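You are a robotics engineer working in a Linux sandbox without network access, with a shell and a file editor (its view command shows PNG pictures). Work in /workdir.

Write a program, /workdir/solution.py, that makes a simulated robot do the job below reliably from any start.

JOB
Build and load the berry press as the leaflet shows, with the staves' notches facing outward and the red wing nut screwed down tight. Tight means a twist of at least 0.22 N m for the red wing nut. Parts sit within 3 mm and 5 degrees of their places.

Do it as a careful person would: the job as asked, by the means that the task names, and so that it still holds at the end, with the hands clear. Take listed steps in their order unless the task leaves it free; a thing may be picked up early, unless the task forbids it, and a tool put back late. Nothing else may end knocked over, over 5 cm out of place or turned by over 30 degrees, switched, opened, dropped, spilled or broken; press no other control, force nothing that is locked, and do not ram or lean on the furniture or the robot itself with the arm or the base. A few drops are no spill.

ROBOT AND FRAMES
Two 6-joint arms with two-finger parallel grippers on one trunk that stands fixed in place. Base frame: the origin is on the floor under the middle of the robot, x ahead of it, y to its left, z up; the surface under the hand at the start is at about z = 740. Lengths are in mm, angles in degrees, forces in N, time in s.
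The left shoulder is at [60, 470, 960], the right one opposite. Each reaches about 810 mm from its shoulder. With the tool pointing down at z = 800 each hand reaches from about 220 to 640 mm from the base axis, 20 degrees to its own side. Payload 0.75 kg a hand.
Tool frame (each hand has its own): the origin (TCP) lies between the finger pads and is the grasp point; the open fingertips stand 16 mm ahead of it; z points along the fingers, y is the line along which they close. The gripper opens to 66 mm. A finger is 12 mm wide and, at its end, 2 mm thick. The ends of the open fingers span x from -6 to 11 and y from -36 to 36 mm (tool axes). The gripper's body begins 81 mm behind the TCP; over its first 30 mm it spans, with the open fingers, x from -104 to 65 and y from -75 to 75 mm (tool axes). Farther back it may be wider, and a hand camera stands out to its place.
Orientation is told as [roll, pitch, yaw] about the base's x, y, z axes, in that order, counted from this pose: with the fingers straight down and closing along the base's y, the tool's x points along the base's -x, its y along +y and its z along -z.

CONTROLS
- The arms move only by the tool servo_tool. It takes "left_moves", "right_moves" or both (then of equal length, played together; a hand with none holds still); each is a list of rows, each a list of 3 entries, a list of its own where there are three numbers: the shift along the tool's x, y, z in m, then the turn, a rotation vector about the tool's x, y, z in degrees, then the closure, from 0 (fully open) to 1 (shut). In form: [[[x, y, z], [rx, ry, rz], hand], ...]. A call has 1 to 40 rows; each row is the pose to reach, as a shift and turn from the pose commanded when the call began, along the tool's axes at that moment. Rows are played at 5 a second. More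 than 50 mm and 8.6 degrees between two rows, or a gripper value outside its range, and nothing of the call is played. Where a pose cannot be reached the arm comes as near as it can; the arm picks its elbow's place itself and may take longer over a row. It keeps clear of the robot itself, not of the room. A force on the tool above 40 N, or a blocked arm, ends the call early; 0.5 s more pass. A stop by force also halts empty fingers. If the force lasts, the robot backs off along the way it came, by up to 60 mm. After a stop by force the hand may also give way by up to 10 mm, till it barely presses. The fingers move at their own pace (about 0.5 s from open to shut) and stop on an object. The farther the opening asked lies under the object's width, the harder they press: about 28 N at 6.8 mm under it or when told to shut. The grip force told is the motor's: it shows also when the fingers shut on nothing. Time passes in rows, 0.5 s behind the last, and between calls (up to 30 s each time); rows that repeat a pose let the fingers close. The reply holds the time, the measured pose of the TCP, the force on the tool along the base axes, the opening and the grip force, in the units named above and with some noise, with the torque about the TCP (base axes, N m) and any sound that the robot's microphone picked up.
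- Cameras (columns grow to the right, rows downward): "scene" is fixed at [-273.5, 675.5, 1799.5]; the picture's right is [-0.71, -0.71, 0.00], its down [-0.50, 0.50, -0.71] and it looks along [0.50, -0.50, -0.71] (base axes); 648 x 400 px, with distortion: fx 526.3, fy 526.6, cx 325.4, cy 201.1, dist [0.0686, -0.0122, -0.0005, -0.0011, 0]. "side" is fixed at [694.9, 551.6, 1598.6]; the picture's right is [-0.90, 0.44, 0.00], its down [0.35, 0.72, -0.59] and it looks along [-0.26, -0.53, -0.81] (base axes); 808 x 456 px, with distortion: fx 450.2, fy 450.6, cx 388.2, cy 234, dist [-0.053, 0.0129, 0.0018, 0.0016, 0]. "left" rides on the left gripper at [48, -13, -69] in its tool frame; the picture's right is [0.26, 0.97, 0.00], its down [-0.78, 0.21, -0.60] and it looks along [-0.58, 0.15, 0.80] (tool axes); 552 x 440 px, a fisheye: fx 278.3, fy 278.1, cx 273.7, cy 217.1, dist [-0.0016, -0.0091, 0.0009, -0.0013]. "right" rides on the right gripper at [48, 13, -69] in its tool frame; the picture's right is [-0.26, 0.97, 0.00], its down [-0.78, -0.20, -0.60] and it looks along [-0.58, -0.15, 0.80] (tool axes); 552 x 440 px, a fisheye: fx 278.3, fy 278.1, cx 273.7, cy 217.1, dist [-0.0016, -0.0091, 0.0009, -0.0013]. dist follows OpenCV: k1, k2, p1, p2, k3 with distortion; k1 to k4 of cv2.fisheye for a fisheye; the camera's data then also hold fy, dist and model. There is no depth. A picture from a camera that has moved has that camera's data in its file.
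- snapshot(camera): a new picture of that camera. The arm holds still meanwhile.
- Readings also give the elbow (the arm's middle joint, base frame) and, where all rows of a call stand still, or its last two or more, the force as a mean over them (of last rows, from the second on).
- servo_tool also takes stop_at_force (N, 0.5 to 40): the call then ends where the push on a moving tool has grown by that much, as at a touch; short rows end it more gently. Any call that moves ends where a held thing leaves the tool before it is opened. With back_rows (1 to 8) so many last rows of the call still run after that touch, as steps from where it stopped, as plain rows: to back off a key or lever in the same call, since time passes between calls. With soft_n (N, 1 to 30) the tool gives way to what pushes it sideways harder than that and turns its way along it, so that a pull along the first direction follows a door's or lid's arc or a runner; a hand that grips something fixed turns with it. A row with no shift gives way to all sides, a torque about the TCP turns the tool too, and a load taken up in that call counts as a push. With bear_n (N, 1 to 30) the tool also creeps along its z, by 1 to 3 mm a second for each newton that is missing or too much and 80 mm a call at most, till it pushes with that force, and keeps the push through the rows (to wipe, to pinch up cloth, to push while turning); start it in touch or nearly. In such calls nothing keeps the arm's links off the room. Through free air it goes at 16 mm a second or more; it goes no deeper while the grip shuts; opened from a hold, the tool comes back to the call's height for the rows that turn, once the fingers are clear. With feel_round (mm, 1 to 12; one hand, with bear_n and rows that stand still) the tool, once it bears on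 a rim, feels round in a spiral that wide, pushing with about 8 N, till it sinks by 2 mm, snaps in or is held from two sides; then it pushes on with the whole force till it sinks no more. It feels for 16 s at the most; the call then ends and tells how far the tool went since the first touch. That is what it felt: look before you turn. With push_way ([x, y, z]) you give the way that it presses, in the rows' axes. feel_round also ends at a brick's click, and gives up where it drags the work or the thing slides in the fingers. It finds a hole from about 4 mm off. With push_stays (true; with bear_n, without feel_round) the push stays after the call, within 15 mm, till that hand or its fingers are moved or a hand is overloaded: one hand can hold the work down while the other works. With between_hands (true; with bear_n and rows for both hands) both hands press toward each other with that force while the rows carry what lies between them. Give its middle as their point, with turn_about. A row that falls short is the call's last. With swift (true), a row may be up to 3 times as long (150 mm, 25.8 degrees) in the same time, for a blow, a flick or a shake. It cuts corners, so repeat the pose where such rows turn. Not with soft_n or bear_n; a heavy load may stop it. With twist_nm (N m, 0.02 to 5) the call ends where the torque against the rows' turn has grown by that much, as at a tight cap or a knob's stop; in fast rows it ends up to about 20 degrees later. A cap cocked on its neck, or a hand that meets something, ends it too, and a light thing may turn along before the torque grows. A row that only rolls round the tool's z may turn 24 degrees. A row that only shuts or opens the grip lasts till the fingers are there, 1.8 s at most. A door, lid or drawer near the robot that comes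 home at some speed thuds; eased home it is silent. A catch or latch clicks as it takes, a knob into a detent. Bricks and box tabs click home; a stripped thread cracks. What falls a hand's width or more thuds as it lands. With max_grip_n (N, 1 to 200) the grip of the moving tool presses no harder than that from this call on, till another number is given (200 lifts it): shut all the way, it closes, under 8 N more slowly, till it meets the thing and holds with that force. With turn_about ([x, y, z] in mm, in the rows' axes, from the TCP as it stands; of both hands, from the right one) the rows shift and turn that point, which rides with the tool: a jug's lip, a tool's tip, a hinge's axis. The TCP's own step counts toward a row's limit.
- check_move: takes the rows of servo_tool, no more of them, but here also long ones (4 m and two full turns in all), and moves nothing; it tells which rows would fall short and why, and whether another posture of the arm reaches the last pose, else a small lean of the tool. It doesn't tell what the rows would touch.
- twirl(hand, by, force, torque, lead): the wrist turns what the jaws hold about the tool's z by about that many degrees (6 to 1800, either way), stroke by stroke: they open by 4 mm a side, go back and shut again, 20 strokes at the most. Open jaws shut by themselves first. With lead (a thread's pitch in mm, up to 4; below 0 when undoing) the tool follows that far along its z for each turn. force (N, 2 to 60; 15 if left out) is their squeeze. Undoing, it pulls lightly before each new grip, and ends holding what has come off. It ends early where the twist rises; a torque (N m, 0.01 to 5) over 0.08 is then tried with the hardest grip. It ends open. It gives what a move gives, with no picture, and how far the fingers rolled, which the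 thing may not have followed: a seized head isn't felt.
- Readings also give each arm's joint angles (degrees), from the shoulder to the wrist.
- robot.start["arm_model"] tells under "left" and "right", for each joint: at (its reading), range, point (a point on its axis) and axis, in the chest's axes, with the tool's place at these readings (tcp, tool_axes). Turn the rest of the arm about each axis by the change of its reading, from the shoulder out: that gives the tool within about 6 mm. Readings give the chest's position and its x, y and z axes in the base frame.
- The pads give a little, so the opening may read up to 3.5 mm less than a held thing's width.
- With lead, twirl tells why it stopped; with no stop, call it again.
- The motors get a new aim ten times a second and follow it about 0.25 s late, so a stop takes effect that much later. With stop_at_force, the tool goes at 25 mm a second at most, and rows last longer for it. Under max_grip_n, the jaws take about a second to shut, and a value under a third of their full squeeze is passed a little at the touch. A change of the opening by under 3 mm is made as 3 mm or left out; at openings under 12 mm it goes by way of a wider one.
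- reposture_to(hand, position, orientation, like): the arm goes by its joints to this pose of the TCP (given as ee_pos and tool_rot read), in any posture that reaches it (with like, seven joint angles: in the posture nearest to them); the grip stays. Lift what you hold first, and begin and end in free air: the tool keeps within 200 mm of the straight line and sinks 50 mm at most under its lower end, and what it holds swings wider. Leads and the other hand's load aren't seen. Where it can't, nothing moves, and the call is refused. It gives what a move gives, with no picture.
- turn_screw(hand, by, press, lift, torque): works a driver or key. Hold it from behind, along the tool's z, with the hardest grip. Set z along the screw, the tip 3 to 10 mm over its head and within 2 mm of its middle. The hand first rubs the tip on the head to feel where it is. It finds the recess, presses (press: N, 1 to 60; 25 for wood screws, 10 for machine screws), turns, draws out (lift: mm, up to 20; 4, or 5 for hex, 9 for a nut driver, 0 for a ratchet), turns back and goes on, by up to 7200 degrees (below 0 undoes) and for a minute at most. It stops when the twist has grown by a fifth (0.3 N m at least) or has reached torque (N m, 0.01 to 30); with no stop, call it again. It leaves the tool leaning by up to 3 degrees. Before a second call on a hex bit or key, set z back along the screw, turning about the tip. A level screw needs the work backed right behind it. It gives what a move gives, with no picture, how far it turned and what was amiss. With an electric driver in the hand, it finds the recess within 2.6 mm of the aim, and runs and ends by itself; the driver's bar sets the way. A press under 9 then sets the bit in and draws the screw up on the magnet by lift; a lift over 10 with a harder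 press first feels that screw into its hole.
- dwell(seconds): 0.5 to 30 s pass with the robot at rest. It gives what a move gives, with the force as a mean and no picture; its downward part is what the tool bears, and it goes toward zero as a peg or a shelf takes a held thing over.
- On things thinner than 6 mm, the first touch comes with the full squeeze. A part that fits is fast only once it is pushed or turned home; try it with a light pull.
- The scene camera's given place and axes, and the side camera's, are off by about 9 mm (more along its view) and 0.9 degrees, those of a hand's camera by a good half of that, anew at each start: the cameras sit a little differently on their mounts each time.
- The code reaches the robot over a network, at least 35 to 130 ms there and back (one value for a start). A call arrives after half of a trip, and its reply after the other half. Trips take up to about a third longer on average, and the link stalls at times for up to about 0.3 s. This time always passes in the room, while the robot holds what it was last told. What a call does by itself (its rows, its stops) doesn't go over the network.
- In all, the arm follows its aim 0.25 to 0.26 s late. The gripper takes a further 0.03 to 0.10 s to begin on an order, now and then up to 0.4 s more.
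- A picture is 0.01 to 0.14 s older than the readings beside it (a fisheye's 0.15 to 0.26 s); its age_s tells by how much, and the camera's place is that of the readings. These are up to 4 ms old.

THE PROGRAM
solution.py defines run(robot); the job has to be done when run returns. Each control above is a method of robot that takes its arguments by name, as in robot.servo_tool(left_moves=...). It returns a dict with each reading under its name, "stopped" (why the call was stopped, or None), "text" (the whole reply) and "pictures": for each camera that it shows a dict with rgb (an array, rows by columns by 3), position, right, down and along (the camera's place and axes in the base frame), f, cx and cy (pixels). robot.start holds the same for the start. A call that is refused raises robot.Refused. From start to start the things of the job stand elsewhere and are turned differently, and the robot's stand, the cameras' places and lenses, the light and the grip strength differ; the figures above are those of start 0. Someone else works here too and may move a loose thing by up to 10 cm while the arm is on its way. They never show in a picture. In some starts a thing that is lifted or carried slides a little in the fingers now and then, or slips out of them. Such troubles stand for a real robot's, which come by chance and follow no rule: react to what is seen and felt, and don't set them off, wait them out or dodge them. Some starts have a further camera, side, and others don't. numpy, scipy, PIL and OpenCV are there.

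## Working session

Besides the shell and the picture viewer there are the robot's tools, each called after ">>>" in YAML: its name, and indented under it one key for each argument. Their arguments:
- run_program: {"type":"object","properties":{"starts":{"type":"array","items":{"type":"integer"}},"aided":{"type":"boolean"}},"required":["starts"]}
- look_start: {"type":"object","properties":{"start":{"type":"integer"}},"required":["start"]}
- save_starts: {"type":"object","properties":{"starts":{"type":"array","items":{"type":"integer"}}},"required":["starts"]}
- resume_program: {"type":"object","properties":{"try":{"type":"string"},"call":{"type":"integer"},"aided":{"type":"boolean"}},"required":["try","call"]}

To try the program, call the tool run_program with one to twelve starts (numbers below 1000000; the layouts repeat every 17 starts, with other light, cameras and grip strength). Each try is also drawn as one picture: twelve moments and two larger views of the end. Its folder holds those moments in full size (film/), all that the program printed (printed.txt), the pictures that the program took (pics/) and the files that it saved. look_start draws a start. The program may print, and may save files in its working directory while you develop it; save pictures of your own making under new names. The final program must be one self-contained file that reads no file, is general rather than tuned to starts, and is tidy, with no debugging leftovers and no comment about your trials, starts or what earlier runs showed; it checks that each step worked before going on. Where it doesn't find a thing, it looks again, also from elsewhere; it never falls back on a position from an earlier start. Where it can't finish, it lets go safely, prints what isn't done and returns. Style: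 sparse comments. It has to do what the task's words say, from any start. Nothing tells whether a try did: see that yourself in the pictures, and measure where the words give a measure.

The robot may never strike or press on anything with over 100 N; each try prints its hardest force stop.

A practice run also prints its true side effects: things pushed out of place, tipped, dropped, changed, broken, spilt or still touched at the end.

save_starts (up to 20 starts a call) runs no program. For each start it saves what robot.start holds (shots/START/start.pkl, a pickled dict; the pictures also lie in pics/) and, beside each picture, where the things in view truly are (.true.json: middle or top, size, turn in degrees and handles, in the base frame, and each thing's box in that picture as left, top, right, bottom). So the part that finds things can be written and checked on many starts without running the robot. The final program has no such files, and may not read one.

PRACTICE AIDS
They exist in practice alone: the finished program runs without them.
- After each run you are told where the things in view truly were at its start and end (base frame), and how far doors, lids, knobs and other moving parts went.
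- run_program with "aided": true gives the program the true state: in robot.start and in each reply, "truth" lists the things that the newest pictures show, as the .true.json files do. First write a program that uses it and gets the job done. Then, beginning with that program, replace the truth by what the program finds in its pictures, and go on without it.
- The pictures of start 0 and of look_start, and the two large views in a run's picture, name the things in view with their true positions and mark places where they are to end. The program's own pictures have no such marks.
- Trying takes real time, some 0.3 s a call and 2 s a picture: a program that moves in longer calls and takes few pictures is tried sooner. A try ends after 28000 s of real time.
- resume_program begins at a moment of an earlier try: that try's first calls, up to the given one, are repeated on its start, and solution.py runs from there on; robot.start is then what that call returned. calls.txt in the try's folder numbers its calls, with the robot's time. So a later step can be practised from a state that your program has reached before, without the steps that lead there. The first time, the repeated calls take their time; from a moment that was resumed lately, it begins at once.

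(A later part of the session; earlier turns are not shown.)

```bash
cd /workdir; cat src/70_job.py src/40_arm.py
```

```text
# ---------------------------------------------------------------- the job

TURNING = Grasp((0, 0, 15), 0, 0, 33.2, 16, pad=(0, 0, 8))
PITCH, SEATED, TWIST = 2.3, 181.2, 0.35
ROLL, RISE = 168.0, 26.0


class Builder(Handler):
    def draw_base(self):
        for _ in range(8):
            side, shift, hindrances = self.better_place()
            log('base at', offset(self.base), 'awkward', self.awkwardness(self.base[:3, 3]), 'shift', side, shift)  #D
            if shift is None:
                return
            if hindrances:
                self.carry(self.clearing(hindrances[0], shift), hindrances[0].kind)
                continue
            arm, T = self.arms[side], self.rim_grasp(side, shift)
            self.travel(arm, T @ pose(z=-60))
            if not self.check_base(arm):
                self.find_base()
                continue
            arm.open(15)
            arm.move(T @ pose(z=-24))
            arm.settle(T @ pose(z=-20), within=1)
            arm.move(T, CREEP)
            arm.close(200)
            log('rim', change(T, arm.tool))  #D
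            self.drag(arm, shift)
            arm.open(13)
            arm.sag = SAG
            arm.move(arm.tool @ pose(z=-70))
            arm.open()
            if not self.place_base(arm):
                self.find_base()

    def drag(self, arm, shift):
        """Draws the base by its rim, keeping the fingers from climbing out."""
        start, moved = arm.tool, np.zeros(3)
        aim = shifted(start, -10 * EZ)
        for _ in range(20):
            if norm(shift - moved) < 5 or arm.width < 2:
                break
            last, aim = aim, shifted(aim, (shift - moved) * min(1, 20 / norm(shift - moved)))
            arm.sag = SAG
            try:
                arm.follow(arm.line(aim, last), (3, 2), rest=0)
                aim = shifted(aim, np.clip(0.5 * (arm.force[2] - 1), -5, 5) * EZ)
            except Slipped:
                aim = shifted(start, change(start, arm.tool)[:3] * [1, 1, 0] - 8 * EZ)
            moved = change(start, arm.tool)[:3] * [1, 1, 0]
            log('drag', change(start, arm.tool), change(arm.tool, aim)[:3], arm.width, arm.force)  #D
        arm.sag = SAG
        arm.follow([joints(arm.side, shifted(start, moved))], CREEP)
        self.base = shifted(self.base, moved)

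    def carry(self, move, kind):
        if not move:
            raise Unfinished('no way was found to move the ' + kind.name)
        thing, arm, grasp, T, goal, seat = move
        log('move', arm.side, GRASPS[kind].index(grasp), 'lean %.0f' % lean_of(T @ grasp.T @ DOWN), T[:3, 3], goal[:3, 3], bool(seat))  #D
        base, rise = self.base, clearance(thing.seat)
        if seat and seat.play and thing.seat is seat:
            goal, rise = min((goal @ pose(yaw=a) for a in range(0, 360, kind.period)), key=lambda G: gap(G, T)[1]), NUDGE
        for attempt in range(8):
            try:
                if not arm.held and (attempt or not self.pick(thing, arm, grasp, T, rise)):
                    return
                if attempt > 4 or (seat and (arm.askew or self.base is not base)):
                    done = self.set_aside(arm)
                else:
                    done = self.put(arm, goal, seat, polar(135 * attempt, 1.2 * (attempt > 0))[:2])
                if done:
                    return
            except Slipped:
                self.recover(arm)
            thing.failures[arm.side, grasp] += 0.5
        raise Unfinished('the ' + kind.name + ' could not be put down')

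    def fill(self, seats):
        """Fills seats of one kind, the farthest first, and sets again what sits badly."""
        kind, resets = seats[0].kind, Counter()
        seats = sorted(seats, key=lambda s: -norm((self.base @ s.at)[:3, 3] - SHOULDER['left']))
        for _ in range(14 + 3 * len(seats)):
            done = [t.seat for t in self.of(kind) if t.seat and (not t.amiss or resets[t.seat] > 2)]
            seat = next((s for s in seats if s not in done), None)
            if seat is None:
                return
            there = [t for t in self.of(kind) if t.seat is seat]
            resets[seat] += len(there)
            self.carry(self.plan(there or [t for t in self.of(kind) if t.seat not in seats[:seats.index(seat)]], seat), kind)
        raise Unfinished('the ' + kind.name + ' would not go into its place')

    def hub(self, arm, nut):
        """The tool's pose on the nut that leaves the wrist the longest stroke."""
        poses = [pose(*self.base[:2, 3], nut.T[2, 3], yaw_of(nut.T) + a) @ TURNING.T for a in (0, 180)]
        return min(poses, key=lambda T: (joints(arm.side, T)[5] - arm.offset[5] + ROLL) % 360)

    def sight_nut(self, arm, nut):
        """Measures how high the nut stands on the spindle and how it is turned."""
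        pic, fits = arm.picture(), []
        for spin in (0, 60, -60):
            body = Body(NUT.parts, pose(*self.base[:2, 3], nut.T[2, 3], yaw_of(nut.T) + spin), (0.5, 0.5, 4, 1, 1, 20))
            swing(arm.view(pic), body, [[0], [0], span(6, 2), [0], [0], span(32, 4)])
            nut.T, expected = body.T, nut.T
            view, bodies = self.look(arm, {nut: (0.5, 0.5, 3, 1, 1, 6)}, True, 12, arm.view(pic))
            fits.append((bodies[nut].score, view, bodies[nut].T))
            nut.T = expected
            log('nut %.2f' % bodies[nut].score, offset(inv(self.base) @ bodies[nut].T), body.d[[2, 5]], bodies[nut].d[[2, 5]])  #D
            if bodies[nut].score > 0.45:
                break
        _, view, nut.T = max(fits, key=lambda f: f[0])
        arm.adopt(view)

    def stroke(self, arm, nut):
        """Turns the nut on as far as the wrist goes; True if the twist has risen to the mark."""
        arm.roll(joints(arm.side, self.hub(arm, nut))[5] - (arm.q + arm.offset)[5], 23)
        self.sight_nut(arm, nut)
        goal = self.hub(arm, nut)
        spin = joints(arm.side, goal)[5] - (arm.q + arm.offset)[5]
        if abs(spin) > 5:
            arm.roll(spin, 23)
        arm.settle(goal @ pose(z=-RISE), within=1)
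        arm.move(goal, GENTLE)
        arm.settle(goal, within=1)
        arm.close(200)
        start, tight = arm.q[5], False
        try:
            if abs(arm.width - TURNING.width) < 4:
                arm.roll(ROLL - start, 3 if nut.T[2, 3] < TABLE + SEATED + 4 else 12, twist_nm=TWIST)
        except Slipped as why:
            tight = 'torque' in str(why)
        log('stroke', arm.q[5] - start, arm.width, change(goal, arm.tool)[:3], arm.force, arm.reply[arm.side + '_wrist_torque'], tight)  #D
        nut.T = shifted(nut.T @ pose(yaw=start - arm.q[5]), PITCH * (start - arm.q[5]) / 360 * EZ)
        if not arm.synced:
            arm.sync()
        arm.ease()
        arm.open(TURNING.opening)
        arm.move(shifted(arm.tool, RISE * EZ), (10, 3), rest=0)
        return tight

    def screw(self):
        nut, = self.of(NUT)
        arm = min(self.arms.values(), key=lambda arm: norm((self.base[:3, 3] - SHOULDER[arm.side])[:2]))
        arm.open(TURNING.opening)
        self.travel(arm, lean_to_reach(arm.side, self.hub(arm, nut) @ pose(z=-RISE), np.zeros(3)))
        stops = 0
        for _ in range(30):
            try:
                stops = (stops + 1) * (self.stroke(arm, nut) and nut.T[2, 3] < TABLE + SEATED + 4)
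                if stops == 2:
                    self.sight_nut(arm, nut)  #D
                    return
            except Slipped:
                self.recover(arm)
        raise Unfinished('the wing nut would not come tight')

    def persist(self, step, *arguments):
        """Takes a step up again after a move of it was cut short."""
        for attempt in range(4):
            try:
                if attempt and self.busy:
                    self.recover(self.busy)
                    if self.busy.held and not self.set_aside(self.busy):
                        continue
                return step(*arguments)
            except Slipped as reason:
                why = reason
        raise Unfinished('the arm was stopped: %s' % why)

    def build(self):
        for step in (self.survey, self.draw_base):
            if step.__name__ in self.__dict__.setdefault('passed', []): continue  #D
            self.persist(step)
            self.passed.append(step.__name__); mark(self, step.__name__)  #D
        for kind, seats in SEATS.items():
            self.persist(self.fill, seats)
            if kind is BOARD:
                self.of(HOOP)[0].amiss = True
                self.persist(self.fill, SEATS[HOOP])
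            mark(self, seats[0].kind.name)  #D
        self.persist(self.screw)

    def leave(self):
        """Lets go of what is held and takes the hands away."""
        arm = self.busy
        for _ in range(3 if arm else 0):
            try:
                if arm.held:
                    arm.move(shifted(arm.tool, self.relief(arm.held).drop(apply(arm.tool @ arm.grip, arm.held.kind.shape.skin(4))) * -EZ), CREEP)
                    self.release(arm, arm.width + 8)
                return self.park(arm)
            except Slipped:
                arm.sync()
                arm.open(arm.width + 8)


def run(robot):
    builder = Builder(robot)
    builder = revive(builder)  #D
    try:
        builder.build()
    except Unfinished as reason:
        print('Not finished:', reason)
    builder.leave()


# ---------------------------------------------------------------- arms

OPEN = 66.0
SAG = np.array([0, 1.05, 0.55, 0, 0, 0])
FRICTION = np.array([0.12, 0.75, 0.4, 0.15, 0.15, 0.15])
MOUNTS = {'left': motion(np.array([47.7, -12.55, -69.1, -31.169, -23.951, 72.437])),
          'right': motion(np.array([47.4, 12.55, -69.85, -25.687, -33.353, 100.797]))}
FAST, CARRY, SLOW, CREEP = (46, 8.2), (28, 7), (12, 4), (4, 2)


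class Slipped(Exception):
    """A move was cut short, or a part left the fingers."""


class Arm:
    """One arm. Poses are true ones: the joints' offsets, sag and friction are allowed for here."""

    def __init__(self, robot, side):
        self.robot, self.side = robot, side
        self.mount, self.white = MOUNTS[side], np.zeros(3)
        self.offset = self.bias = self.way = np.zeros(6)
        self.sag, self.closure, self.command, self.synced = SAG, 0.0, None, False
        self.held = self.grasp = self.grip = self.girth = None
        self.note(robot.start)
        self.command = self.q

    def note(self, reply):
        T = np.eye(4)
        T[:3, :3] = Rotation.from_euler('xyz', reply[self.side + '_tool_rot'], degrees=True).as_matrix()
        T[:3, 3] = reply[self.side + '_ee_pos']
        self.reply, self.q = reply, joints(self.side, T @ DOWN)
        self.width, self.squeeze = reply[self.side + '_gripper_width'], reply[self.side + '_grasp_force']
        self.force = np.array(reply[self.side + '_force'])

    @property
    def tool(self):
        return forward(self.side, self.q + self.offset)

    @property
    def askew(self):
        return gap(inv(self.grasp.T), self.grip)[1] > 12

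    def sync(self):
        """Makes the commanded pose a known one."""
        T = forward(self.side, self.q - SAG) @ DOWN
        try:
            self.note(self.robot.reposture_to(hand=self.side, position=T[:3, 3].tolist(),
                                              orientation=Rotation.from_matrix(T[:3, :3]).as_euler('xyz', degrees=True).tolist()))
        except self.robot.Refused:
            return
        self.command, self.synced = joints(self.side, T @ DOWN), True

    def play(self, rows, command, **options):
        self.note(self.robot.servo_tool(**{self.side + '_moves': rows}, **options))
        self.command = command
        if self.reply['stopped']:
            log('STOPPED', self.reply['stopped'])  #D
            why, self.command, self.synced = self.reply['stopped'], self.q - SAG / 2, False
            self.sag, self.way = SAG, np.zeros(6)
            raise Slipped(why)
        if 'out of reach' in self.reply['text']:
            log('SHORT', [l[:170] for l in self.reply['text'].split('\n') if 'out of reach' in l])  #D
            short = gap(forward(self.side, command + SAG), forward(self.side, self.q))[0]
            self.command, self.sag, self.way = self.q - SAG / 2, SAG, np.zeros(6)
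            self.sync()
            if short > 14:
                raise Slipped('out of reach')

    def send(self, commands, **options):
        """Plays joint commands as rows, in as few calls as may be."""
        while commands:
            poses = [forward(self.side, q) for q in [self.command] + commands[:40]]
            n = (np.cumsum([gap(a, b)[1] for a, b in zip(poses, poses[1:])]) < 176).sum()
            steps = [offset(inv(poses[0]) @ T) for T in poses[1:n + 1]]
            self.play([[(d[:3] / 1000).tolist(), d[3:].tolist(), self.closure] for d in steps], commands[n - 1], **options)
            commands = commands[n:]

    def roll(self, angle, pace, **options):
        calls = int(abs(angle) / min(39 * pace, 190)) + 1
        rows = [[[0, 0, 0], [0, 0, float(a)], self.closure] for a in np.linspace(0, angle / calls, int(abs(angle) / calls / pace) + 2)[1:]]
        for _ in range(calls):
            self.play(rows, self.command + [0, 0, 0, 0, 0, angle / calls], **options)

    def rows(self, path, pace):
        """Commands, a row apart, along a path of true joint angles; friction is led by its width."""
        q, line = self.q, [self.command]
        for goal in np.asarray(path) - self.offset:
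            self.way = np.where(np.abs(goal - q) > 0.04, np.sign(goal - q), self.way)
            q = np.where(np.abs(goal - q) > 0.04, goal, q)
            end = q - self.sag + FRICTION * self.way
            line.extend(np.linspace(line[-1], end, int(np.abs(end - line[-1]).max() / 3) + 2)[1:])
        poses = [forward(self.side, q) for q in line]
        length = np.cumsum([0] + [max(np.divide(gap(a, b), pace)) + 1e-6 for a, b in zip(poses, poses[1:])])
        marks = np.linspace(0, length[-1], int(length[-1]) + 2)[1:]
        return list(np.transpose([np.interp(marks, length, column) for column in np.transpose(line)]))

    def follow(self, path, pace=SLOW, rest=2, **options):
        rows = self.rows(path, pace)
        self.send(rows + rows[-1:] * rest, **options)
        sag = np.clip(self.q - self.command + FRICTION * self.way, SAG - 0.6, SAG + 0.6)
        self.sag = self.sag + (sag - self.sag) * [0.5, 1, 1, 0.3, 0.3, 0.3]

    def line(self, goal, start=None):
        """Joint angles along a straight move of the tool."""
        start = self.tool if start is None else start
        d = change(start, goal)
        steps = np.linspace(0, 1, int(norm(d[:3]) / 12) + 2)[1:]
        return [joints(self.side, shifted(pose(*start[:3, 3]) @ turn(d[3:] * s) @ pose(*-start[:3, 3]) @ start, d[:3] * s))
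                for s in steps]

    def move(self, goal, pace=SLOW, **options):
        self.follow(self.line(goal), pace, **options)

    def miss(self, goal, point):
        return np.r_[apply(goal, point) - apply(self.tool, point), change(self.tool, goal)[3:]]

    def settle(self, goal, point=np.zeros(3), within=0.5):
        """Brings a point that rides with the tool to its place; the wrist, with least friction, does the last bit."""
        for _ in range(3):
            d = self.miss(goal, point)
            if norm(d[:2]) < 3.5 and abs(d[2]) < 2 and norm(d[3:5]) < 1.2:
                break
            self.move(goal)
        for _ in range(4):
            d = self.miss(goal, point)
            if norm(d[:2]) < within and abs(d[5]) < 0.8:
                break
            J = jacobian(self.side, self.q + self.offset)
            J[:3] += np.cross(np.radians(J[3:].T), self.tool[:3, :3] @ point).T
            weight = np.array([3, 3, 0.2, 0.3, 0.3, 1])
            dq = np.linalg.lstsq(J[:, 3:] * weight[:, None], d * weight, rcond=None)[0]
            self.way = self.way * [0, 0, 0, 1, 1, 1]
            self.follow([self.q + self.offset + np.r_[0, 0, 0, np.clip(dq, -2, 2)]], rest=1)
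        log('settled', self.miss(goal, point))  #D

    def ease(self):
        """Takes the strain off the joints, where the hand is."""
        self.sag, self.way = SAG, np.zeros(6)
        self.send(self.rows([self.q + self.offset], SLOW))

    def open(self, width=OPEN):
        self.held, self.closure = None, 1 - min(width, OPEN) / OPEN
        for _ in range(3):
            try:
                return self.send([self.command] * 3, max_grip_n=200)
            except Slipped:
                self.sync()

    def close(self, force):
        self.closure = 1.0
        self.send([self.command] * 3, max_grip_n=force)

    def picture(self):
        return self.robot.snapshot(camera=self.side)['pictures'][self.side]

    def view(self, pic=None, q=None, width=None):
        q = self.q if q is None else q
        view = View(pic or self.picture(), forward(self.side, q + self.offset), self.mount, self.white,
                    fingers(width or self.width, held=True, seen=0))
        view.side, view.q = self.side, q
        return view

    def adopt(self, view):
        """Takes the tool pose that a fit has found."""
        self.offset = joints(self.side, view.tool) - view.q

    def tune_camera(self, shots):
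        """The table's colour, and the camera's place as the open fingers show it."""
        grid = np.mgrid[60:500:6, 20:200:6].reshape(2, -1).T
        samples = []
        for pic, q in shots:
            view = self.view(pic, q)
            P = view.on_level(grid, TABLE)
            u, v = grid[view.lens.inside(grid) & (P[:, 0] > 300) & (P[:, 0] < 620) & (np.abs(P[:, 1]) < 560)].T
            samples.append(np.log(pic['rgb'][v, u] + 10.0))
        self.white = np.median(np.vstack(samples), 0)
        mean = dict(shots[0][0], rgb=np.mean([pic['rgb'] for pic, _ in shots], 0))
        fits = []
        for depth in (0, -6, 6):
            view, pair = View(mean, np.eye(4), MOUNTS[self.side] @ pose(z=depth), self.white), fingers(self.width)
            fit(view, pair, (4, 4, 4, 0.35, 0.35, 0.35), reach=36)
            fits.append((min(finger.score for finger in pair), view.camera))
        self.mount = max(fits, key=lambda f: f[0])[1]
        log(self.side, 'mount', change(MOUNTS[self.side], self.mount), [round(f[0], 2) for f in fits])  #D
```

```bash
cd /workdir; cat src/35_fit.py src/37_find.py src/30_view.py src/32_colours.py src/38_calib.py
```

```text
class View:
    """A picture, with its camera's mount on the tool and the tool's estimated pose."""

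    def __init__(self, pic, tool, mount, white=np.zeros(3), own=()):
        self.pic, self.lens = pic, Lens(pic)
        self.tool, self.mount, self.own = tool, mount, list(own)
        logs = np.log(cv2.GaussianBlur(pic['rgb'].astype(np.float32), (0, 0), 0.6) + 10) - np.float32(white)
        r, g, b = np.moveaxis(logs, 2, 0)
        self.tones = np.dstack([(r + g + b) / 3, r - g, b - g])
        self.masks = {}

    @property
    def camera(self):
        return self.tool @ self.mount

    def project(self, P):
        return self.lens.project(apply(inv(self.camera), P))

    def on_level(self, uv, z):
        D = self.lens.rays(uv) @ self.camera[:3, :3].T
        eye = self.camera[:3, 3]
        return eye + D * ((z - eye[2]) / np.minimum(D[:, 2], -1e-3))[:, None]

    def mask(self, colour):
        if colour not in self.masks:
            self.masks[colour] = COLOURS[colour](*np.moveaxis(self.tones, 2, 0)).astype(np.float32)
        return self.masks[colour]

    def clear(self):
        """1 where the picture shows neither the lens's rim nor the hand."""
        if 'clear' not in self.masks:
            mask = self.lens.inside(np.dstack(np.meshgrid(*map(np.arange, self.lens.size))), 0).astype(np.float32)
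            for shape, T, _ in solids(self, []):
                for corners in shape.cover.corners:
                    P = (corners + (corners[:, None] - corners) * np.linspace(0, 1, 6)[:, None, None, None]).reshape(-1, 3)
                    cv2.fillConvexPoly(mask, cv2.convexHull(self.project(apply(T, P)).astype(np.int32)), 0)
            self.masks['clear'] = mask
        return self.masks['clear']


class Body:
    """Shapes whose common pose a fit may change by about sigma, along and about the axes of a pivot."""

    def __init__(self, parts, T, sigma=0.0, held=False, pivot=None, seen=1.0):
        self.parts = [(parts, np.eye(4))] if isinstance(parts, Shape) else parts
        self.held, self.seen, self.prior = held, seen, T
        self.pivot = pivot if pivot is not None else np.eye(4) if held else pose(*T[:3, 3], yaw_of(T))
        self.sigma = np.maximum(np.broadcast_to(sigma, 6), 1e-3)
        self.d = np.zeros(6)
        self.score, self.count, self.spread = 0.0, 0, self.sigma

    @property
    def T(self):
        return self.pivot @ motion(self.d) @ inv(self.pivot) @ self.prior

    def placed(self, view):
        return view.tool @ self.T if self.held else self.T


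def solids(view, bodies):
    return [(shape, body.placed(view) @ at, body.seen) for body in bodies + view.own for shape, at in body.parts]


def covered(eye, P, things):
    hidden = np.zeros(len(P), bool)
    for shape, T, seen in things:
        M = inv(T)
        hidden[~hidden] = (shape if seen else shape.cover).hides(apply(M, eye), apply(M, P[~hidden]))
    return hidden


class Trace:
    """The edge points of one shape that a view shows, and the steps in the picture near them."""

    def __init__(self, view, shape, T, things, cropped=True):
        eye = view.camera[:3, 3]
        E = shape.outline(apply(inv(T), eye))
        E[:, :9] = np.c_[apply(T, E[:, :3]), E[:, 3:6] @ T[:3, :3].T, E[:, 6:9] @ T[:3, :3].T]
        E = E[view.lens.inside(view.project(E[:, :3]))] if cropped else E[np.abs(E[:, 6:9]).sum(1) > 0]
        E = E[~covered(eye, E[:, :3], things)]
        self.colour, self.P, self.uv = shape.colour, E[:, :3], view.project(E[:, :3])
        along = view.project(self.P + 0.1 * E[:, 3:6]) - self.uv
        self.normal = unit(along) @ [[0, 1], [-1, 0]]
        self.normal[((view.project(self.P + 0.1 * E[:, 6:9]) - self.uv) * self.normal).sum(1) < 0] *= -1
        self.weight = E[:, 9] * np.minimum(1, np.linalg.norm(along, axis=1) / 0.07)
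        self.rim = np.abs(E[:, 6:9]).sum(1) > 0
        if self.rim.any():
            beyond = eye + 1500 * view.lens.rays((self.uv + 2.5 * self.normal)[self.rim]) @ view.camera[:3, :3].T
            self.rim[self.rim] = ~covered(eye, beyond, [t for t in things if t[0].colour == shape.colour])

    def search(self, view, reach):
        s = np.arange(-reach - 4, reach + 5.0)
        line = self.uv[:, None] + s[:, None] * self.normal[:, None]
        side = (self.normal @ [[0, 1], [-1, 0]])[:, None] * 1.2
        tones = sum(sample(view.tones, line + k * side) for k in (-1, 0, 1)) / 3
        step = np.linalg.norm((tones[:, 2:] - tones[:, :-2]) * [1.0, 1.5, 1.5], axis=2)
        a, b, c = step[:, 2:-4], step[:, 3:-3], step[:, 4:-2]
        self.place = s[4:-4] + np.clip(0.5 * (a - c) / np.minimum(a - 2 * b + c, -1e-6), -0.5, 0.5)
        self.strength = np.where((b >= a) & (b > c) & (b > 0.025), b ** 2 / (b ** 2 + 0.07 ** 2), 0)
        m = sample(view.mask(self.colour), line)
        inner, outer = (m[:, 1:-7] + m[:, 2:-6]) / 2, (m[:, 6:-2] + m[:, 7:-1]) / 2
        self.strength *= np.where(self.rim[:, None], (0.02 + inner) * (1 - 0.9 * outer), 0.4 * (0.05 + inner * outer))
        self.strength *= view.lens.inside(line[:, 4:-4], 2)

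    def pull(self, view, X, width):
        """How far off the nearby steps lie, how well they match, and how that changes with each point."""
        now = view.project(X)
        miss = self.place - ((now - self.uv) * self.normal).sum(1)[:, None]
        like = self.strength * np.exp(-0.5 * (miss / width) ** 2)
        total = like.sum(1)
        grad = np.stack([((view.project(X + 0.1 * e) - now) * self.normal).sum(1) for e in np.eye(3)], 1) / 0.1
        return (like * miss).sum(1) / (total + 1e-9), total, grad


def fit(view, bodies, tool_sigma=0.0, reach=10, finest=0.8):
    """Moves the bodies and the view's tool pose till the bodies' edges lie on the picture's."""
    hand = Body([], view.tool, tool_sigma, pivot=pose(*view.tool[:3, 3]))
    watched = [b for b in bodies if b.seen]
    free = [hand] + [b for b in watched if b.sigma.max() > 0.01]
    stiffness = np.concatenate([b.sigma ** -2.0 for b in free])
    width = reach / 2
    while True:
        things, traces = solids(view, bodies), []
        for b in watched:
            for shape, at in b.parts:
                trace = Trace(view, shape, b.placed(view) @ at, things)
                trace.search(view, int(2.5 * width) + 1)
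                traces.append((b, trace, apply(inv(b.placed(view)), trace.P)))
        for w in np.maximum(width * np.array([1, 1, 0.8, 0.65, 0.55]), finest):
            H, g = np.diag(stiffness), -stiffness * np.concatenate([b.d for b in free])
            for b in watched:
                b.count = b.matched = 1e-9
            for b, trace, P in traces:
                X = apply(b.placed(view), P)
                miss, total, grad = trace.pull(view, X, w)
                weight = trace.weight * np.where(trace.rim, 1, min(1, (1.5 / w) ** 2))
                trust = weight * total / (total + 0.08)
                b.count, b.matched = b.count + weight.sum(), b.matched + trust.sum()
                trust *= b.seen * np.minimum(1, 0.25 + total) / (4 * min(w, 2.5) ** 2)
                J = np.zeros((len(X), len(g)))
                for i, f in enumerate(free):
                    if f is b or (f is hand and not b.held):
                        G = view.tool @ f.pivot if f.held else f.pivot
                        arm = np.radians(np.cross(X - apply(G, f.d[:3]), grad))
                        J[:, 6 * i:6 * i + 6] = np.c_[grad @ G[:3, :3], arm @ G[:3, :3]] * (1 if f is b else -1)
                H += J.T @ (J * trust[:, None])
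                g += J.T @ (trust * miss)
            for b, step in zip(free, np.linalg.solve(H, g).reshape(-1, 6)):
                b.d = b.d + step
            view.tool = hand.T
        if width <= finest:
            break
        width = max(width * 0.5, finest)
    for b in watched:
        b.score = b.matched / (b.count + 1)
    for b, spread in zip(free, np.sqrt(np.diag(np.linalg.inv(H))).reshape(-1, 6)):
        b.spread = spread
    view.spread, view.knowledge = hand.spread, np.linalg.inv(np.linalg.inv(H)[:6, :6]) - np.diag(stiffness[:6])


def hunt(view, parts, starts, reach):
    """For each start pose, the nearby level shift at which the outline best fences in the parts' colour."""
    colour = parts[0][0].colour
    blur = max(1.0, reach / 12)
    mask = cv2.GaussianBlur(view.mask(colour), (0, 0), blur)
    clear = view.clear()
    grid = np.stack(np.meshgrid(*[np.linspace(-reach, reach, 13)] * 2), -1).reshape(-1, 1, 2)
    found = []
    for T in starts:
        things = [(shape, T @ at, 1) for shape, at in parts]
        traces = [Trace(view, shape, at, things, False) for shape, at, _ in things]
        uv, normal = (np.vstack([getattr(t, name)[t.rim] for t in traces]) for name in ('uv', 'normal'))
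        if len(uv) < 8:
            continue
        every = len(uv) // 120 + 1
        uv, normal = uv[::every] + grid, normal[::every] * 1.8 * blur
        match = ((sample(mask, uv - normal) - sample(mask, uv + normal)) * sample(clear, uv)).mean(1)
        middle = apply(T, parts[0][0].ball()[0])
        moved = view.on_level(view.project(middle) + grid[match.argmax()], middle[2])[0]
        found.append((match.max(), shifted(T, moved - middle)))
    return sorted(found, key=lambda f: -f[0])


def swing(view, body, steps):
    """Starts a body at that one of a grid of motions at which its outline best fences in its colour."""
    shape, frame = body.parts[0][0], view.tool @ body.pivot if body.held else body.pivot
    trace = Trace(view, shape, body.placed(view), solids(view, [body]))
    if trace.rim.sum() < 8:
        return
    every = np.flatnonzero(trace.rim)[::trace.rim.sum() // 150 + 1]
    P, normal, weight = apply(inv(frame), trace.P[every]), trace.normal[every], trace.weight[every]
    mask, D = cv2.GaussianBlur(view.mask(shape.colour), (0, 0), 1.5), np.array(list(product(*steps)), float)
    turns = Rotation.from_rotvec(D[:, 3:], degrees=True).as_matrix()
    uv = view.project(apply(frame, P @ turns.transpose(0, 2, 1) + D[:, None, :3]))
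    match = (sample(mask, uv - 2.5 * normal) - sample(mask, uv + 2.5 * normal)) @ weight / weight.sum()
    body.d = D[np.argmax(match - 0.01 * np.linalg.norm(D / body.sigma, axis=1))]


def span(reach, step):
    return np.arange(-reach, reach + step / 2, step)


def blobs(view, colour, level, least):
    """Where the patches of a colour lie at that level, and their areas in square millimetres."""
    mask = cv2.morphologyEx((view.mask(colour) * view.clear() > 0.5).astype(np.uint8), cv2.MORPH_OPEN, np.ones((3, 3)))
    _, _, stats, middles = cv2.connectedComponentsWithStats(mask)
    found = []
    for pixels, uv in zip(stats[1:, cv2.CC_STAT_AREA], middles[1:]):
        p = view.on_level(uv, level)[0]
        scale = norm(p - view.camera[:3, 3]) / view.lens.f[0]
        if pixels * scale ** 2 > least and pixels > 40 and 120 < p[0] < 800 and abs(p[1]) < 750:
            found.append((p, pixels * scale ** 2, scale))
    return found


def merit(view, body):
    """How well a fitted body matches: its edges, the colour they fence in, and how much of it is in view."""
    things, eye = solids(view, [body]), view.camera[:3, 3]
    steps, shown = [[0]], []
    for shape, T, _ in things[:len(body.parts)]:
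        trace, mask = Trace(view, shape, T, things), view.mask(shape.colour)
        steps.append((sample(mask, trace.uv - 3 * trace.normal) - sample(mask, trace.uv + 3 * trace.normal))[trace.rim])
        uv = view.project(apply(T, shape.skin(6)))
        shown.append((sample(view.clear(), uv) * view.lens.inside(uv)).mean())
    return body.score * np.concatenate(steps).mean() * np.mean(shown)


def appraise(view, kind, T, reach):
    """A body of that kind fitted near a pose on its level, with its merit."""
    tool, body = view.tool, Body(kind.parts, T, (8, 8, 0, 0, 0, 10))
    fit(view, [body], (0, 0, 3, 0.3, 0.3, 0), reach)
    body.view, body.merit = view, merit(view, body) + max(0, body.score - 0.55)
    view.tool = tool
    return body


def spot(view, kind):
    """Bodies of a kind that the view shows on their level."""
    for p, area, scale in blobs(view, kind.shape.colour, kind.level + kind.middle[2], 0.35 * kind.radius ** 2):
        if area > 12 * kind.radius ** 2 or scale > 2.0:
            continue
        starts = [pose(p[0], p[1], kind.level, yaw) for yaw in range(0, kind.period, 15)]
        tried = []
        for match, T in hunt(view, kind.parts, starts, min(0.8 * kind.radius, 50) / scale):
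            if match < 0.12 or len(tried) == 3:
                break
            if all(abs(wrap(yaw_of(T) - yaw_of(S), kind.period)) > 35 for S in tried):
                tried.append(T)
                T = hunt(view, kind.parts, [T @ pose(yaw=a) for a in (-6, 0, 6)], 12)[0][1]
                yield appraise(view, kind, T, int(3 + 6 / scale))


def spot_group(views, group, shifts):
    """The best match of a group of parts; as a row also matches when shifted by a part, the views vote on that."""
    found = sorted((body for view in views for body in spot(view, group)), key=lambda b: -b.merit)
    if not found:
        return None
    witnesses = list(dict.fromkeys(b.view for b in found if norm(b.T[:3, 3] - found[0].T[:3, 3]) < 100))[:4]
    votes = [[appraise(view, group, found[0].T @ pose(x), 10) for view in witnesses] for x in shifts]
    return max(max(votes, key=lambda bodies: sum(b.merit for b in bodies)), key=lambda b: b.merit)


def table_front(views):
    """How near a thing may stand: a little behind the last edge across the table that is neither a seam nor a shadow."""
    across = np.arange(150, 400, 1.5)
    P, rows = np.stack(np.meshgrid(across, np.arange(-560, 560, 8.0), TABLE), -1)[:, :, 0], []
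    for view in views:
        uv = view.project(P)
        sees = (sample(view.clear(), uv) > 0.99) & (np.linalg.norm(P - view.camera[:3, 3], axis=2) < 480)
        tones = cv2.blur(sample(view.tones, uv), (1, 5)) * [0.5, 3, 3]
        sharp = maximum_filter1d(np.linalg.norm(tones[:, 8:-5] - tones[:, 5:-8], axis=2), 7, axis=1)
        lasting = np.linalg.norm(tones[:, 13:] - tones[:, :-13], axis=2)
        rows.append(np.ma.array(np.minimum(sharp, lasting), mask=~(sees[:, 13:] & sees[:, :-13])))
    step = np.ma.median(np.ma.vstack(rows), 0).filled(0)
    return across[5:-8][step >= 0.75 * step.max()][-1] + 20


def walls(views):
    """Points of the table where the leaflet or a wall stands."""
    P = np.stack(np.meshgrid(np.arange(564, 900, 6.0), np.arange(-800, 800, 6.0), TABLE), -1)[:, :, 0]
    wood, paper = np.zeros((2, *P.shape[:2]))
    for view in views:
        uv = view.project(P)
        sees = sample(view.clear(), uv) * view.lens.inside(uv) * (np.linalg.norm(P - view.camera[:3, 3], axis=2) < 750)
        wood += sees * sample(view.mask('table'), uv)
        paper += sees * sample(view.mask('paper'), uv)
    _, labels, stats, _ = cv2.connectedComponentsWithStats((paper > np.maximum(wood, 0.7)).astype(np.uint8))
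    large = ((labels > 0) & (stats[labels, cv2.CC_STAT_AREA] > 300)).astype(np.uint8)
    return P[cv2.morphologyEx(large, cv2.MORPH_CLOSE, np.ones((9, 9))) > 0]


# ---------------------------------------------------------------- pictures

class Lens:
    def __init__(self, pic):
        self.f = np.array([pic['f'], pic.get('fy', pic['f'])])
        self.c = np.array([pic['cx'], pic['cy']])
        self.k = np.asarray(pic.get('dist', np.zeros(5)), float)
        self.fisheye = pic.get('model') == 'fisheye'
        self.size = np.array(pic['rgb'].shape[1::-1])

    def project(self, Q):
        k = self.k
        r = np.hypot(Q[..., 0], Q[..., 1]) + 1e-9
        if self.fisheye:
            a = np.minimum(np.arctan2(r, Q[..., 2]), 1.5)
            m = a * (1 + a ** 2 * (k[0] + a ** 2 * (k[1] + a ** 2 * (k[2] + a ** 2 * k[3]))))
        else:
            a = np.minimum(r / np.maximum(Q[..., 2], 1e-3), 1.5)
            m = a * (1 + a ** 2 * (k[0] + a ** 2 * k[1]))
        return Q[..., :2] * (m / r)[..., None] * self.f + self.c

    def rays(self, uv):
        K = np.array([[self.f[0], 0, self.c[0]], [0, self.f[1], self.c[1]], [0, 0, 1]])
        undistort = cv2.fisheye.undistortPoints if self.fisheye else cv2.undistortPoints
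        xy = undistort(np.asarray(uv, float).reshape(-1, 1, 2), K, self.k).reshape(-1, 2)
        return unit(np.c_[xy, np.ones(len(xy))])

    def inside(self, uv, margin=3):
        ok = (uv > margin).all(-1) & (uv < self.size - 1 - margin).all(-1)
        return ok & (np.linalg.norm((uv - self.c) / self.f, axis=-1) < 1.0) if self.fisheye else ok


def camera_pose(pic):
    T = np.eye(4)
    T[:3, :3] = Rotation.from_matrix(np.array([pic['right'], pic['down'], pic['along']]).T).as_matrix()
    T[:3, 3] = pic['position']
    return T


def sample(image, uv):
    uv = np.asarray(uv, np.float32)
    flat = uv.reshape(-1, 2)
    rows = -(-len(flat) // 1024)
    grid = np.resize(flat, (max(rows, 1), 1024, 2)) if len(flat) else np.zeros((1, 1024, 2), np.float32)
    out = cv2.remap(image, grid, None, cv2.INTER_LINEAR, borderMode=cv2.BORDER_REPLICATE)
    return out.reshape(-1, *image.shape[2:])[:len(flat)].reshape(*uv.shape[:-1], *image.shape[2:])


def above(x, level, soft):
    return np.clip((x - level) / (2 * soft) + 0.5, 0, 1)


def between(x, low, high, soft):
    return above(x, low, soft) - above(x, high, soft)


# Tones are logarithms, counted from the table's colour.
COLOURS = {
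    'green': lambda light, red, blue: above(-red, 0.22, 0.08),
    'dark': lambda light, red, blue: above(-light, 0.5, 0.25),
    'steel': lambda light, red, blue: 0.5 + 0 * light,
    'oak': lambda light, red, blue: above(red, 0.16, 0.05) * above(-blue, 0.1, 0.06),
    'glossy oak': lambda light, red, blue: between(red, 0.13, 0.6, 0.07),
    'tan': lambda light, red, blue: above(red, 0.05, 0.08) * (1 - above(red + blue, 0.42, 0.08)),
    'walnut': lambda light, red, blue: between(red, 0.19, 0.55, 0.05) * between(blue, -0.3, 0.08, 0.05),
    'pale walnut': lambda *tones: np.maximum(COLOURS['walnut'](*tones), 0.6 * COLOURS['tan'](*tones)),
    'red': lambda light, red, blue: above(red - blue, 0.4, 0.1) * above(red, 0.55, 0.1),
    'berry': lambda light, red, blue: between(red, 0.08, 0.74, 0.05) * above(blue - np.minimum(0.4 * red, 0.1), 0.03, 0.05),
    'pale berry': lambda light, red, blue: above(red, 0.05, 0.1) * above(red + blue, 0.15, 0.15),
    'beech': lambda light, red, blue: above(red - blue + np.maximum(0.17 * light, 0.35 * light), 0.085, 0.07) * above(-red, -0.21, 0.04),
    'grey': lambda light, red, blue: above(blue - red, 0.11, 0.05) * between(red, -0.2, 0.08, 0.04),
    'table': lambda light, red, blue: between(red, -0.08, 0.1, 0.02) * between(blue, -0.18, 0.11, 0.02) * above(light, -0.9, 0.1),
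    'paper': lambda light, red, blue: above(blue - red, 0.16, 0.04) * above(light, -0.5, 0.1),
}


def sight_base(view, tool_sigma, facing=None):
    """The best match of the base in a view, as (merit, pose), or None; the view's tool pose is left as it was."""
    tool, best = view.tool, None
    yaws, turns = (range(0, 120, 12), (0, 120, 240)) if facing is None else ([facing], [0])
    for p, _, scale in blobs(view, 'green', TABLE + FLOOR, 7000):
        found = hunt(view, PRESS[:1], [pose(p[0], p[1], TABLE, yaw) for yaw in yaws], 40 / scale)
        found = found and hunt(view, PRESS[:1], [found[0][1] @ pose(yaw=yaw) for yaw in span(12, 4)], 12 / scale)
        for yaw in turns if found and found[0][0] > 0.1 else ():
            body = Body(PRESS, found[0][1] @ pose(yaw=yaw), (12, 12, 0, 0, 0, 3))
            fit(view, [body], tool_sigma, reach=16)
            view.tool = tool
            if body.score > 0.55 and (best is None or body.score > best[1].score):
                best = (found[0][0] * body.score, body)
    return best and (best[0], best[1].T)


def calibrate(views):
    """The base's pose and both arms' joint offsets that agree with the survey's pictures."""
    loose = (10, 10, 10, 2.5, 2.5, 2.5)
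    sightings = [(view, *found) for view in views for found in [sight_base(view, loose)] if found]
    if not sightings:
        return None, None

    def backing(T):
        return [(view, merit, S) for view, merit, S in sightings
                if norm(S[:3, 3] - T[:3, 3]) < 120 and abs(wrap(yaw_of(S) - yaw_of(T))) < 17]
    sightings = max((backing(T) for _, _, T in sightings), key=lambda group: sum(merit for _, merit, _ in group))
    seen = []
    for view, _, T in sightings:
        fit(view, [Body(PRESS, T)], loose, reach=12)
        scatter = np.linalg.inv(view.knowledge) + np.diag([2, 2, 2, 0.4, 0.4, 0.4]) ** 2
        seen.append((view, inv(T) @ view.tool, np.linalg.cholesky(np.linalg.inv(scatter)).T))

    def unpack(x):
        return pose(x[0], x[1], TABLE, x[2]), dict(zip(SHOULDER, x[3:].reshape(2, 6)))

    def misses(x):
        base, offsets = unpack(x)
        return np.concatenate([weight @ change(forward(view.side, view.q + offsets[view.side]), base @ tool)
                               for view, tool, weight in seen] + [x[3:] / 2])
    T = sightings[0][2]
    return unpack(least_squares(misses, np.r_[T[:2, 3], yaw_of(T), np.zeros(12)], loss='soft_l1', f_scale=2).x)
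```

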